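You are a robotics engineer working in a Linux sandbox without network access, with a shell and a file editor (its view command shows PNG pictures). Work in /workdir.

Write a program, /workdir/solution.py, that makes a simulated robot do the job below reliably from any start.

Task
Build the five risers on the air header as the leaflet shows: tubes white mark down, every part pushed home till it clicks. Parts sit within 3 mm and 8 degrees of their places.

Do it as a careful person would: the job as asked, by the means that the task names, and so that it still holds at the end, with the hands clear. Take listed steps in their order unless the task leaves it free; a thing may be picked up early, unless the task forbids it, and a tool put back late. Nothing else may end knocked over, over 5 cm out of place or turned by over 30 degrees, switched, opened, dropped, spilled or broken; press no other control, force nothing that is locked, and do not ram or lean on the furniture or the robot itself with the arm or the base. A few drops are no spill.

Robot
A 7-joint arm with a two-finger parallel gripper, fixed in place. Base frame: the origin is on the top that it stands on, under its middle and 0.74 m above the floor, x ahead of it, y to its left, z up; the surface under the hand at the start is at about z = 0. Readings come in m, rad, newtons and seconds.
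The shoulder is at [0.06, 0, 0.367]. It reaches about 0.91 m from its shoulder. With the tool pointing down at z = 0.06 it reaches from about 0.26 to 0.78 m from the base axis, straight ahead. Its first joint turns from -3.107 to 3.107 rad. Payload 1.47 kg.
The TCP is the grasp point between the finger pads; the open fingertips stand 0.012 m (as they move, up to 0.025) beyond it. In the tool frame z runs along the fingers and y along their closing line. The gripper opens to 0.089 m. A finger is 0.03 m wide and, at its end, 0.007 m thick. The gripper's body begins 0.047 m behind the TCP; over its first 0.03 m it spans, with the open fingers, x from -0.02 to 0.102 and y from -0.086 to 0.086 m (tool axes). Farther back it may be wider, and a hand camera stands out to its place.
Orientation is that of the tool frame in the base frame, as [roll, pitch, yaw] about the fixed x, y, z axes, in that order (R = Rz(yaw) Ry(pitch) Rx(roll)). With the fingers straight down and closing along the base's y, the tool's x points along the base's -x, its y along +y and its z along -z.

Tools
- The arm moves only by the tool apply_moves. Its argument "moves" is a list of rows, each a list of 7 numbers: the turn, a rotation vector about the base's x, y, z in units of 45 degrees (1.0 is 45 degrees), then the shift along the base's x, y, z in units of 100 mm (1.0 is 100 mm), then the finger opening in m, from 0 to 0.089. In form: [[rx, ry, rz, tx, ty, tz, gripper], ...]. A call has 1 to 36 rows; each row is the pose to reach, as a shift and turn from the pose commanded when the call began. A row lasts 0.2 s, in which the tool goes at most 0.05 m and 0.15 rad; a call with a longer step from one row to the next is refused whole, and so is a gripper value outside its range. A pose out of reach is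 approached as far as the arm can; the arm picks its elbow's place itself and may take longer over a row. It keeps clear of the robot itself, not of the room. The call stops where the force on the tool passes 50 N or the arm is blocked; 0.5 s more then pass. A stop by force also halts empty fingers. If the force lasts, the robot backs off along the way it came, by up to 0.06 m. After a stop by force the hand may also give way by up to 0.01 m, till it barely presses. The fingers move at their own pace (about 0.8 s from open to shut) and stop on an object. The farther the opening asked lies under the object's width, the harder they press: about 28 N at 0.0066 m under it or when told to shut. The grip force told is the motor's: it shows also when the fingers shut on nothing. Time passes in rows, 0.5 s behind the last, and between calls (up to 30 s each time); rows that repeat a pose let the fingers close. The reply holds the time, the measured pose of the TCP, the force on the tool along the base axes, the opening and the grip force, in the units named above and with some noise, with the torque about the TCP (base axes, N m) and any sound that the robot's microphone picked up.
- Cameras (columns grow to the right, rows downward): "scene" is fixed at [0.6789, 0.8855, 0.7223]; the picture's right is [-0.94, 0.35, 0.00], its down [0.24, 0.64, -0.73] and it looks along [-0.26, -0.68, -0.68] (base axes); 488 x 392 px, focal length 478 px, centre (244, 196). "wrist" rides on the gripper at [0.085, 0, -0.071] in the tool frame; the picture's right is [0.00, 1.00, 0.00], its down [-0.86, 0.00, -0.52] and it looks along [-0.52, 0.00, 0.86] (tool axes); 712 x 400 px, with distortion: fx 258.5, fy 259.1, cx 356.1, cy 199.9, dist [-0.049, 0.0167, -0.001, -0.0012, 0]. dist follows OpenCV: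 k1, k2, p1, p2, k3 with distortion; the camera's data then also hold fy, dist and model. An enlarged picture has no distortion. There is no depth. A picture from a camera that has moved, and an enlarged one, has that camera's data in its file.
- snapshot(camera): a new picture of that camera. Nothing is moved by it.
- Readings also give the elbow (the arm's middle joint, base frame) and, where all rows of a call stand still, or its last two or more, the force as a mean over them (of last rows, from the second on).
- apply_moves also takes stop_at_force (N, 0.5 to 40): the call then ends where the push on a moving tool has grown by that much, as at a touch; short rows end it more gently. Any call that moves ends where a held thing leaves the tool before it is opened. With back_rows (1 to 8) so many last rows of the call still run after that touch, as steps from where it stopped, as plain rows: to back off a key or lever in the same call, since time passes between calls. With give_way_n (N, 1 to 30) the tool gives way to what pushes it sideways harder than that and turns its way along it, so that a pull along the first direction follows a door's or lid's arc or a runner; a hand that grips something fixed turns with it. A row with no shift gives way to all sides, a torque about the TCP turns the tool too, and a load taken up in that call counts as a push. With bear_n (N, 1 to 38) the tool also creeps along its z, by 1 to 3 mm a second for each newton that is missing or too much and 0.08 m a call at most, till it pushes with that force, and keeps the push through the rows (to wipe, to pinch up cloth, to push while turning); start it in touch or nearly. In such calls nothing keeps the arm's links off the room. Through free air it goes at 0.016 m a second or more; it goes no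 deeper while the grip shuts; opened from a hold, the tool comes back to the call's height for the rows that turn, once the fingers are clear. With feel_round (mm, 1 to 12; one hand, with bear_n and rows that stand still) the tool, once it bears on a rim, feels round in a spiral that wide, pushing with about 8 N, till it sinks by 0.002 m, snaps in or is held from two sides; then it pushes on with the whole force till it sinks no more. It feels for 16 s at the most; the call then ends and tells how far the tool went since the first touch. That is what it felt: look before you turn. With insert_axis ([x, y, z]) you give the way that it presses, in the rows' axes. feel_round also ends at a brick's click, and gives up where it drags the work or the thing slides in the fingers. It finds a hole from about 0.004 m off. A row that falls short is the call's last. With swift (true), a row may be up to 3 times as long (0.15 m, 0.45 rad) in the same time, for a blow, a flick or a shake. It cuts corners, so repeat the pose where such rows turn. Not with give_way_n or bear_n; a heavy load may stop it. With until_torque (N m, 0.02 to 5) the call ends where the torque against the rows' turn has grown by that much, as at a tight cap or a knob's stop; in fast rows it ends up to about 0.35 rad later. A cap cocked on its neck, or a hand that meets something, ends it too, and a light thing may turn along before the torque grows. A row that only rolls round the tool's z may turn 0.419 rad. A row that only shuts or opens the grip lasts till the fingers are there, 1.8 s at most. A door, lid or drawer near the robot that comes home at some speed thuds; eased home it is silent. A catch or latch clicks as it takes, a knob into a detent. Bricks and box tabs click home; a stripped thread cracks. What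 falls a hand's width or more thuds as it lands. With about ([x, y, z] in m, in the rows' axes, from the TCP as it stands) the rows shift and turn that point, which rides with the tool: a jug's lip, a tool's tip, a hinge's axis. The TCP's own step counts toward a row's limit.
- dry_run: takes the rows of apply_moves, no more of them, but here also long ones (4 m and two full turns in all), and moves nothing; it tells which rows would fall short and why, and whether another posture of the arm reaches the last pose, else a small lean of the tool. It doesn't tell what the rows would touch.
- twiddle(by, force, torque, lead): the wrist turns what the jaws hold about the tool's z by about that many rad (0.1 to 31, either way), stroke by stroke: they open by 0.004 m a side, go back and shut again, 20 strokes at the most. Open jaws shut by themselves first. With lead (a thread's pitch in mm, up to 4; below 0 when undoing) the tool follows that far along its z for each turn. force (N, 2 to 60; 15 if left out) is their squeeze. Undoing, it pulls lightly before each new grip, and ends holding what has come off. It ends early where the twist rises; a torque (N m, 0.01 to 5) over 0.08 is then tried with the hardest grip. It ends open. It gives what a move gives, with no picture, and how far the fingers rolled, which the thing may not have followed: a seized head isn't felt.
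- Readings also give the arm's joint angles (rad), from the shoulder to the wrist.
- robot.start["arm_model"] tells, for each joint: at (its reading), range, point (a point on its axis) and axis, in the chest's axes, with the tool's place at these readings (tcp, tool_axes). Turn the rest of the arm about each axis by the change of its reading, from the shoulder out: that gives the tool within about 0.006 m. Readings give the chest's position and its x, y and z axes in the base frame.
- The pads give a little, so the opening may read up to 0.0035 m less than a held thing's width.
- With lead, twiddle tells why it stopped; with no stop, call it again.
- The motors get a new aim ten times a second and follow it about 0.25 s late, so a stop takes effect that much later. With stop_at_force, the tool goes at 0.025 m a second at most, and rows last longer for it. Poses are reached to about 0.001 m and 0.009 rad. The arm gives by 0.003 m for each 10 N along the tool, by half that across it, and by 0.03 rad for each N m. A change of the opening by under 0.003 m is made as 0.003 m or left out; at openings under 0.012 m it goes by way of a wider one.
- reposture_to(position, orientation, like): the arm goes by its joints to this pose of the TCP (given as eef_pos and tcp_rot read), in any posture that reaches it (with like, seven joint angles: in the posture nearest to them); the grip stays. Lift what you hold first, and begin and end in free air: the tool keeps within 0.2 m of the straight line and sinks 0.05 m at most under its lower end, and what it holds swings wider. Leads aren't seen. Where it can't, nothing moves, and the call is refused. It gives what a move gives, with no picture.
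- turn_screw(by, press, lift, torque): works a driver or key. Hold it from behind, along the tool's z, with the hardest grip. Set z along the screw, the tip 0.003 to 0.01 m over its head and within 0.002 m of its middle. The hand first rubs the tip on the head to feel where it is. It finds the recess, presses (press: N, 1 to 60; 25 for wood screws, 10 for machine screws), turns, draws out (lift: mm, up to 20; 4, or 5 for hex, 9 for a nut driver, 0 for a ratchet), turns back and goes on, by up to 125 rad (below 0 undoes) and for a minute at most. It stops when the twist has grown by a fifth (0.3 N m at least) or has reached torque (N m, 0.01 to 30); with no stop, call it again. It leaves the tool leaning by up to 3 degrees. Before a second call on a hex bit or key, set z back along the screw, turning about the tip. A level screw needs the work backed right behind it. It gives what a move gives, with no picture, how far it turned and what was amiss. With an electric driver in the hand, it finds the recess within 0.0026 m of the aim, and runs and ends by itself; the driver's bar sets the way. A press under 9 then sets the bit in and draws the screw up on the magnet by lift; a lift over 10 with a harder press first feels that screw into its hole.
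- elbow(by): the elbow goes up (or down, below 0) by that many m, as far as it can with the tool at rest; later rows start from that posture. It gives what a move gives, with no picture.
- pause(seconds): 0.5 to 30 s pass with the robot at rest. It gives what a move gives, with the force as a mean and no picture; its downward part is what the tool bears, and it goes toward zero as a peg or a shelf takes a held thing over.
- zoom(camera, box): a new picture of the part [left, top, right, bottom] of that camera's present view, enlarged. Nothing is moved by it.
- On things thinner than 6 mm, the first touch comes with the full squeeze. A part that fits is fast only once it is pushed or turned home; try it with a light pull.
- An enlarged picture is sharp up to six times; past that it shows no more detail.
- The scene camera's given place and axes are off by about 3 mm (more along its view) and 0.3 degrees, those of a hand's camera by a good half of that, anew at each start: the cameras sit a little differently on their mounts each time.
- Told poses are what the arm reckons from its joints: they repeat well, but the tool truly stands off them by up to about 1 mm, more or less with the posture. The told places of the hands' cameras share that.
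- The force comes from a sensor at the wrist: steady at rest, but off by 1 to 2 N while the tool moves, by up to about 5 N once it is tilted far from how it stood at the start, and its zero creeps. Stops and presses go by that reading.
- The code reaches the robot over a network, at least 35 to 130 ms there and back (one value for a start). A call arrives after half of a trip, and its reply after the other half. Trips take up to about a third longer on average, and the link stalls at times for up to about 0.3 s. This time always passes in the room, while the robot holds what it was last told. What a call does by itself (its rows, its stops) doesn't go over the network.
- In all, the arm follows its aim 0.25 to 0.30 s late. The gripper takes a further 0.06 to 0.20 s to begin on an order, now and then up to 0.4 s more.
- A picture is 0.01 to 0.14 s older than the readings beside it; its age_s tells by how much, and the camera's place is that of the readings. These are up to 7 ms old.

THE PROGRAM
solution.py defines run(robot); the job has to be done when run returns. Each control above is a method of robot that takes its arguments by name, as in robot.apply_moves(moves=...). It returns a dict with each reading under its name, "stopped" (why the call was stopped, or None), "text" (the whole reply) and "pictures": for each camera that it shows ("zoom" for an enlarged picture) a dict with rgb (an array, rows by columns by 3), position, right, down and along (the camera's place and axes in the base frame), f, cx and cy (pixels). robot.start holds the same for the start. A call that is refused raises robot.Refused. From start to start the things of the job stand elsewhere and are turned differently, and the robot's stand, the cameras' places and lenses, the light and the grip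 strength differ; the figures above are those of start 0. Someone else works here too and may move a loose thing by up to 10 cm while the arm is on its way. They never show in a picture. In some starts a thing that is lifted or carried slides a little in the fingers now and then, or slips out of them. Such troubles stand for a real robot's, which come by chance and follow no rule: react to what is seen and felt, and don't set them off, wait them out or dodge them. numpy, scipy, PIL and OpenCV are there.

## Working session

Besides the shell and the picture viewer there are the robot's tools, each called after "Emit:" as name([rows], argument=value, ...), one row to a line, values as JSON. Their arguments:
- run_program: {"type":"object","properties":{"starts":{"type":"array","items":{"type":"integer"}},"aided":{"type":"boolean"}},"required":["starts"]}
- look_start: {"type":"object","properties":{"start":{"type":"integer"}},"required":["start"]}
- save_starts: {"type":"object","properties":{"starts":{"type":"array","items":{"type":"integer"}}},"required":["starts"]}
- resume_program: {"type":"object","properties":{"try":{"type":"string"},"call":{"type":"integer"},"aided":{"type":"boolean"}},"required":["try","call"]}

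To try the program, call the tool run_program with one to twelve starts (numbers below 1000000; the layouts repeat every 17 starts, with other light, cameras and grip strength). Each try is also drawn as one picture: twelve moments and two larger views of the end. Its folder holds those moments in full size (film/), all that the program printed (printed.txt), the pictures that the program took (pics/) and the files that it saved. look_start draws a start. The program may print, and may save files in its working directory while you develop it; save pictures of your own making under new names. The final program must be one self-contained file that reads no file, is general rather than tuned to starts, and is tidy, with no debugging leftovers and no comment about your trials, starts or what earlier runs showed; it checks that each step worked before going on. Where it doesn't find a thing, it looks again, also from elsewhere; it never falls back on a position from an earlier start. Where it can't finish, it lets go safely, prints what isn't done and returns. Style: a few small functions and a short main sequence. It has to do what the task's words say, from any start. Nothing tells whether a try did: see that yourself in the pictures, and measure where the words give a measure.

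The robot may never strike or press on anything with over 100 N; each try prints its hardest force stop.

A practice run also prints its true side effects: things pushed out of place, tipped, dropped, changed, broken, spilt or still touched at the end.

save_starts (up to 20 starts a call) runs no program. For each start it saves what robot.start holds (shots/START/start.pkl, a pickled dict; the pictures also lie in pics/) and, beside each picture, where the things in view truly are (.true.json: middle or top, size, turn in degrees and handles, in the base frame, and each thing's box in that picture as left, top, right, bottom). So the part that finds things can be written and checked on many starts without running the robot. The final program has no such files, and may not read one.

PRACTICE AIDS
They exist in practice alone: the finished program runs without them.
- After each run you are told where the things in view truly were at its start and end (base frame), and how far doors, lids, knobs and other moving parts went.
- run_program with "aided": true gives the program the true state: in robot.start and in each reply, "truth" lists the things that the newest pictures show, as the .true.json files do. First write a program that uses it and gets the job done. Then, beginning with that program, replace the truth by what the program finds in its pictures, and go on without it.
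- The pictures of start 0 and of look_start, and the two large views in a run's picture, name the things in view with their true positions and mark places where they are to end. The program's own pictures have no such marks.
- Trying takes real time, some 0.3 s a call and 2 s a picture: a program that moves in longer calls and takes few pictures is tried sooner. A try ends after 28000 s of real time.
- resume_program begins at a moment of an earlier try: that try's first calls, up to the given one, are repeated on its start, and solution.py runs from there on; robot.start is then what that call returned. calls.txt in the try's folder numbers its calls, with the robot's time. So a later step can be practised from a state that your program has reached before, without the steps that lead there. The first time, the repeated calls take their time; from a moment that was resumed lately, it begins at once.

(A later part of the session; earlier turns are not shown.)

View /workdir/tmp/end0.png

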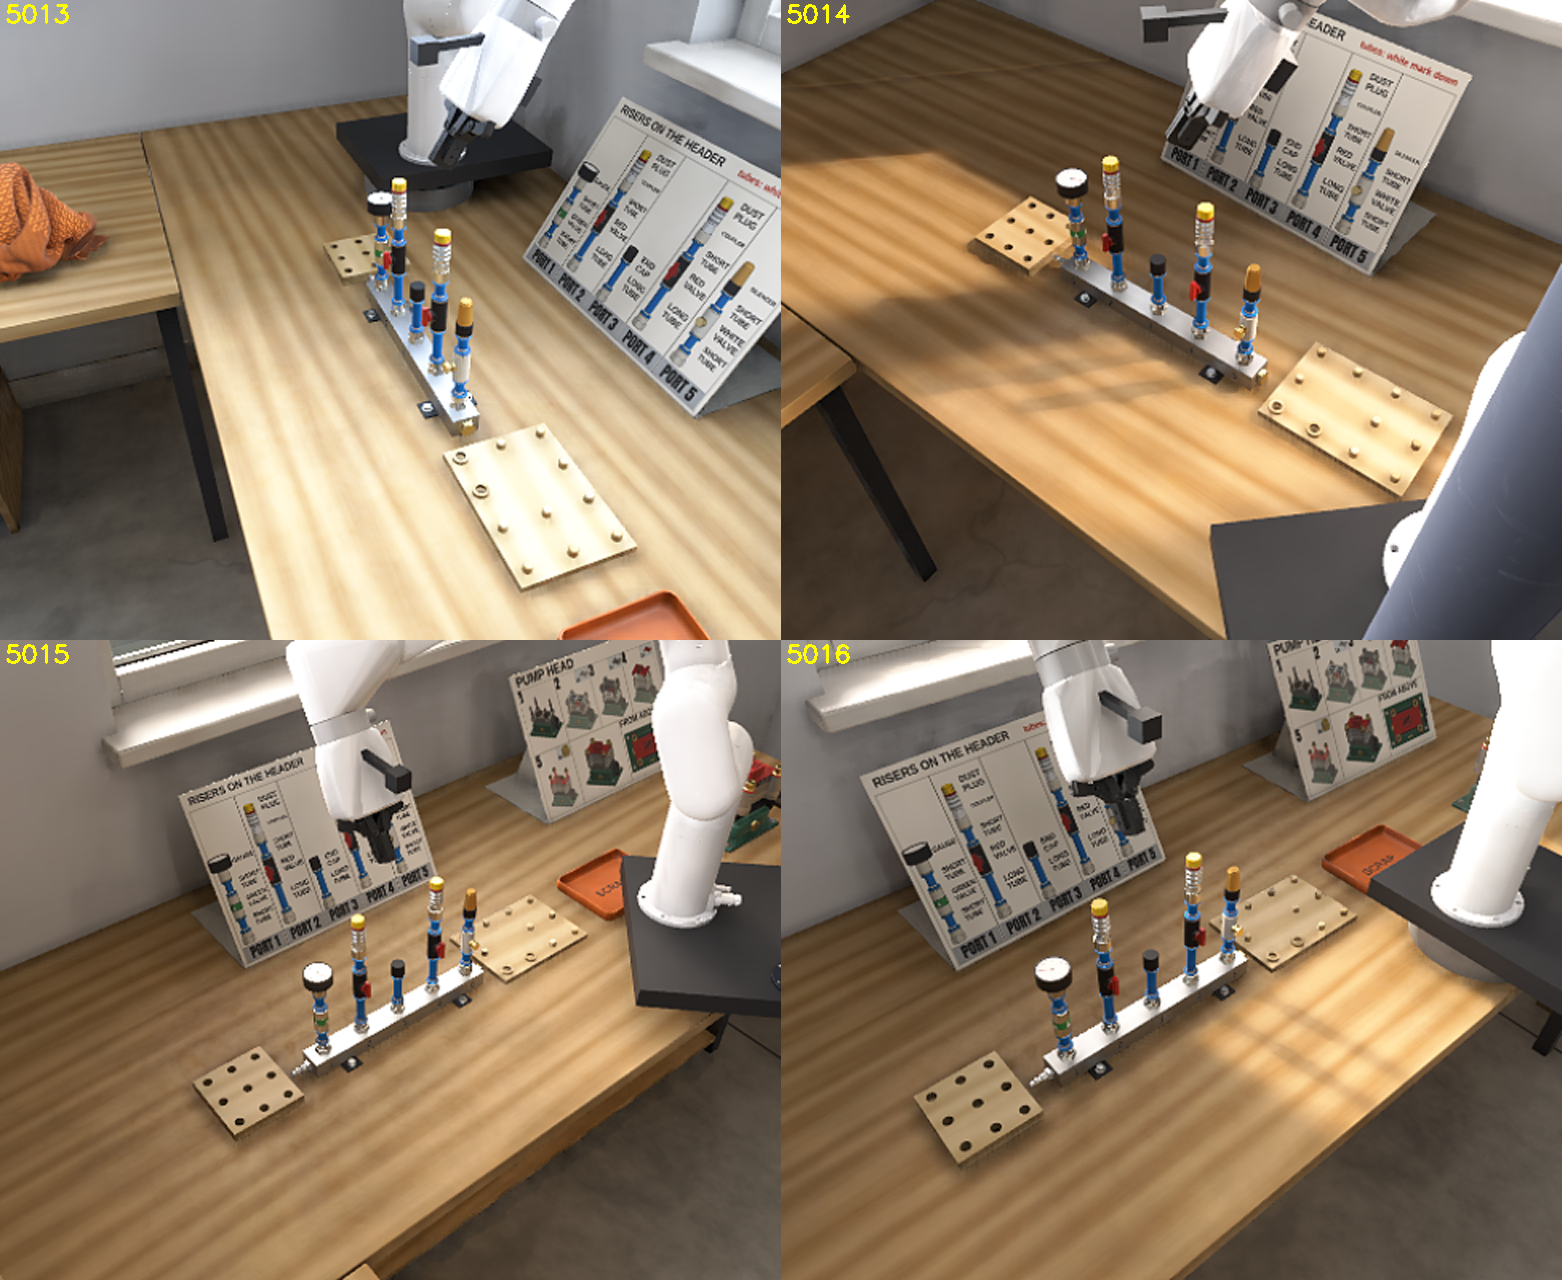

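View /workdir/tmp/end1.png

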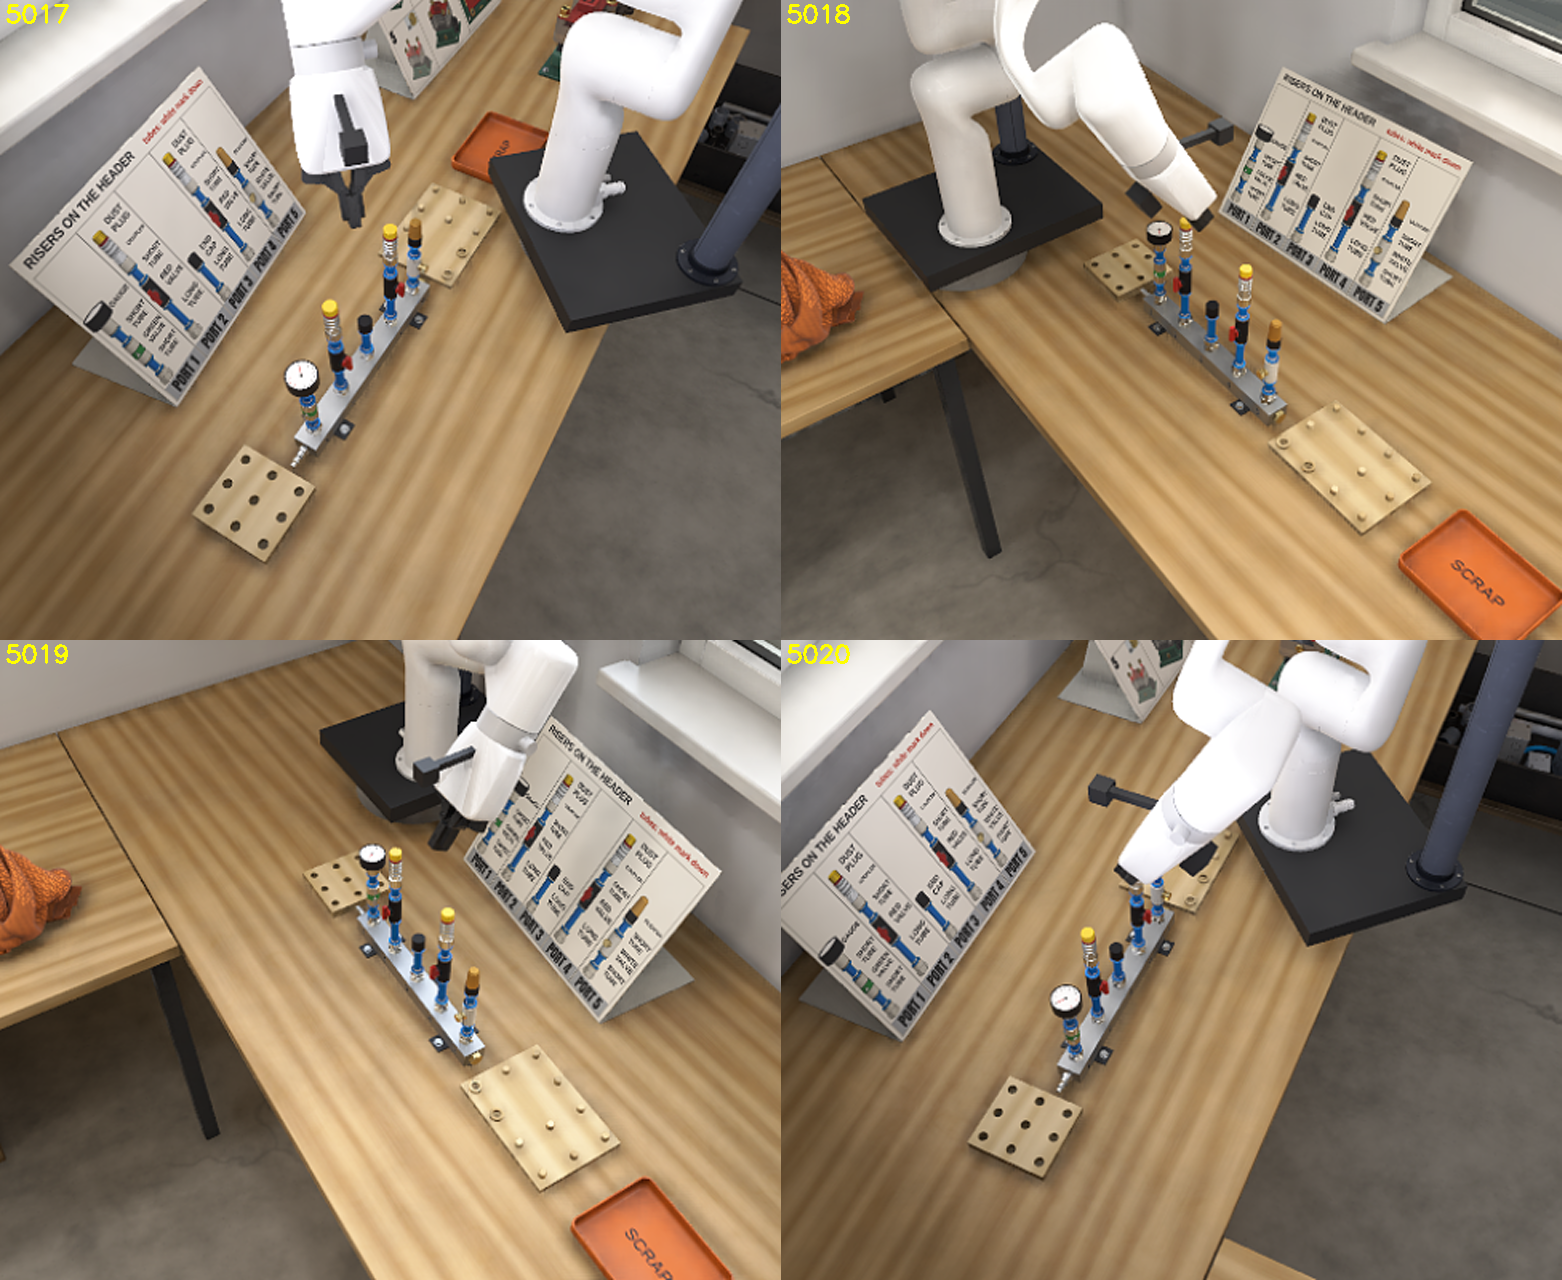

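View /workdir/tmp/end2.png

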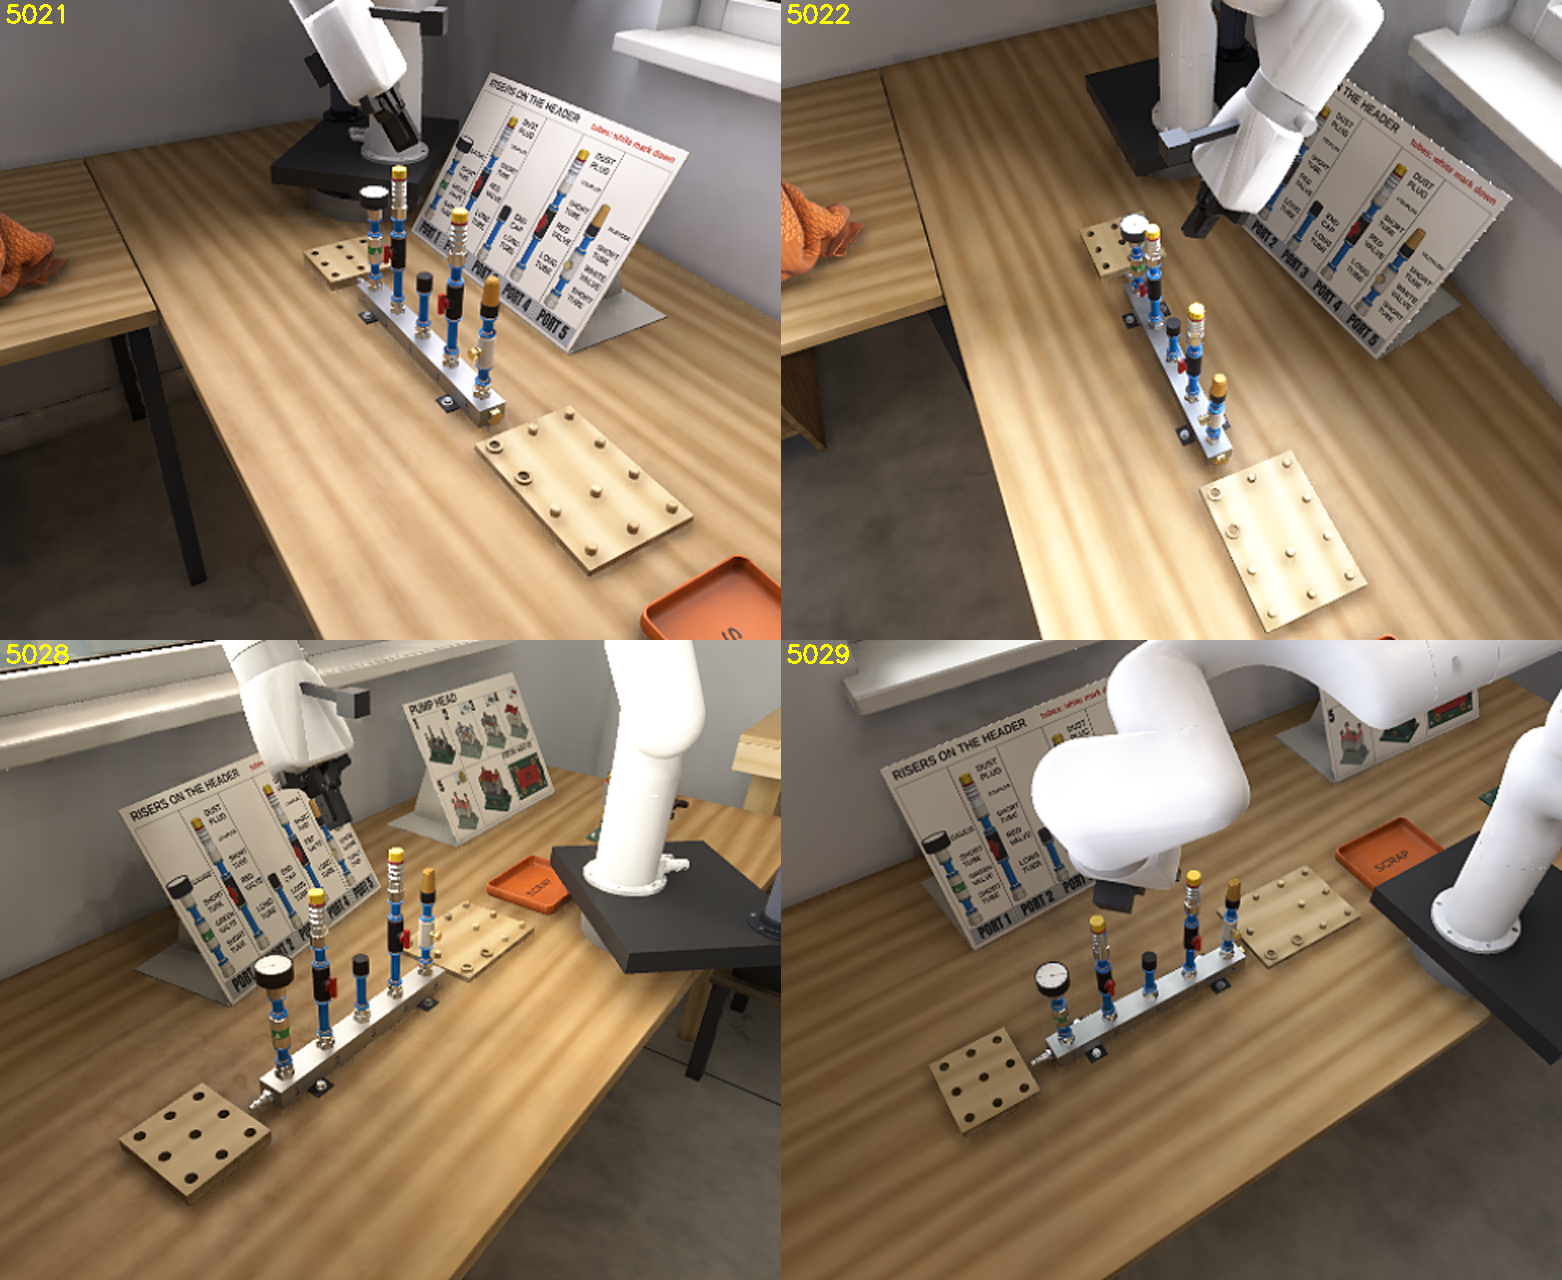

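View /workdir/runs/051_start5020/film.png

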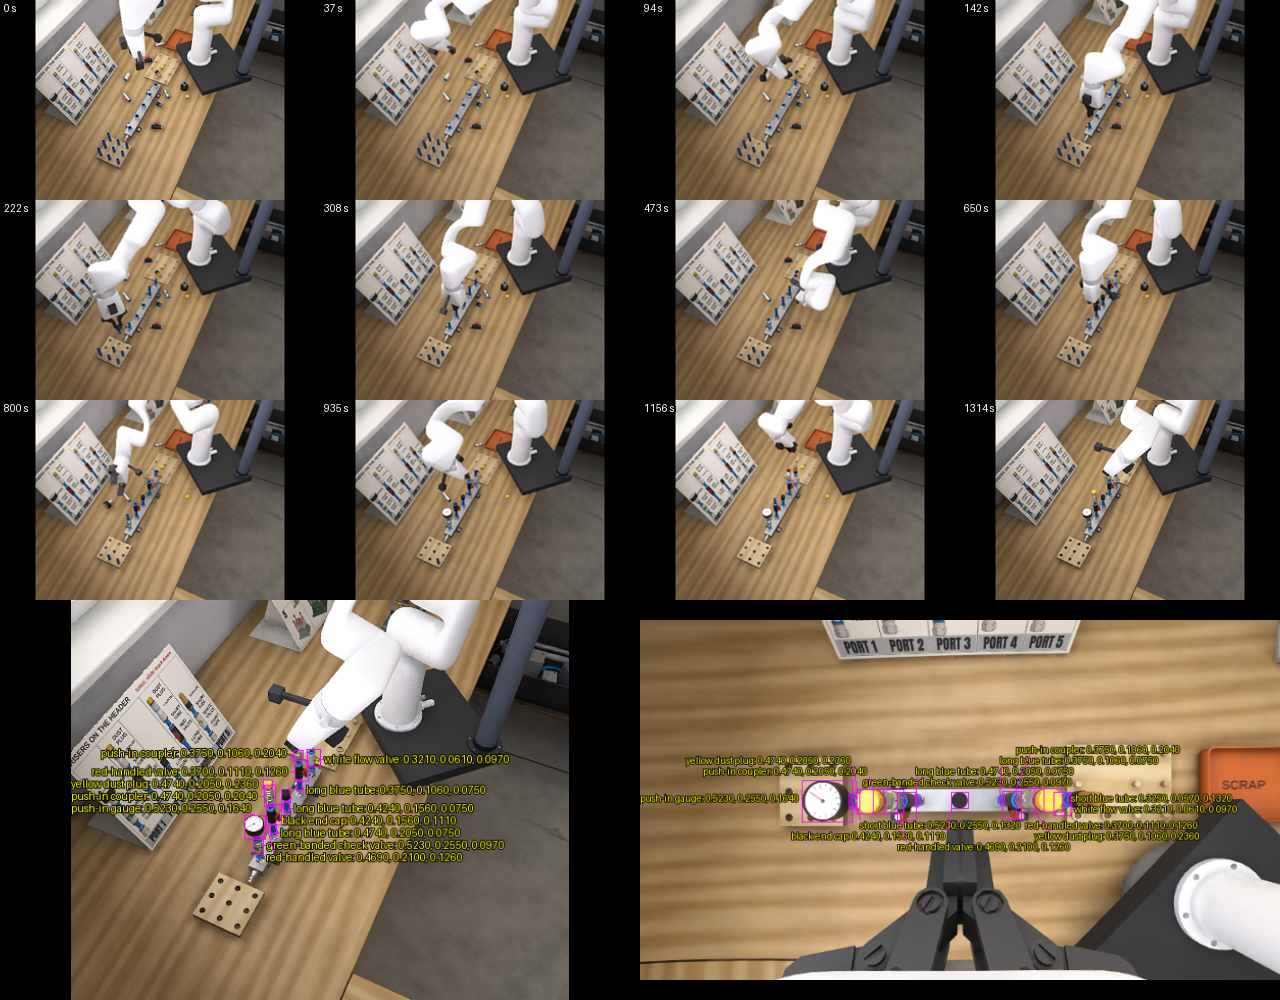

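```bash
cd /workdir && python - <<'E'
import cv2,glob
im=cv2.imread(glob.glob('runs/051_start5020/film/10_*.png')[0])
cv2.imwrite('tmp/s5020.png',cv2.resize(im[90:300,210:400],None,fx=4,fy=4,interpolation=cv2.INTER_CUBIC))
E
md5sum solution.py tmp/solution_051.py
```

```text
6bbc52c9b86cf3d2b4b2a682d98334fe  solution.py
6bbc52c9b86cf3d2b4b2a682d98334fe  tmp/solution_051.py
```

View /workdir/tmp/s5020.png

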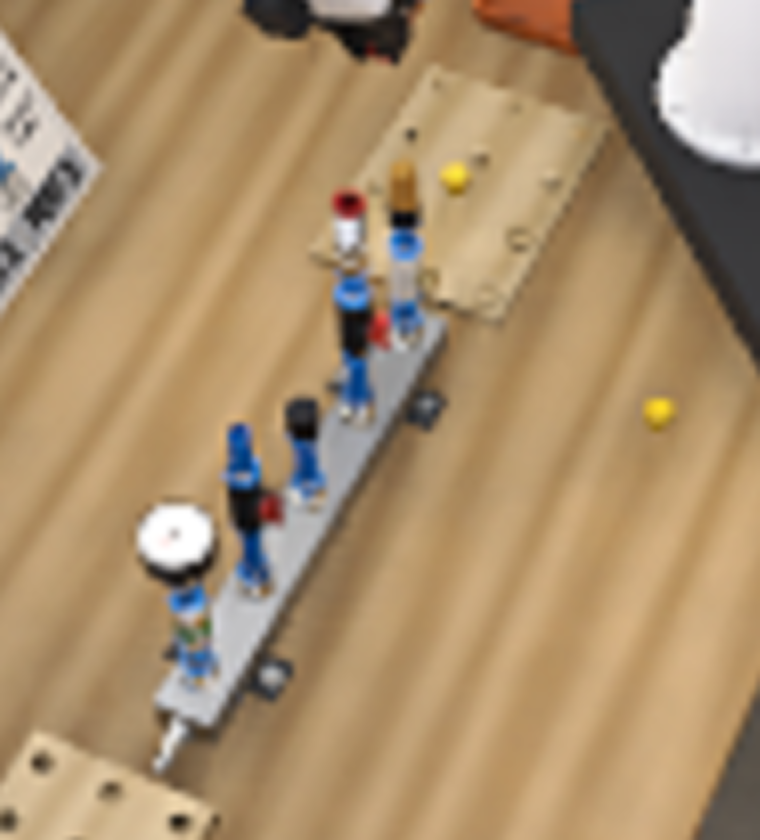

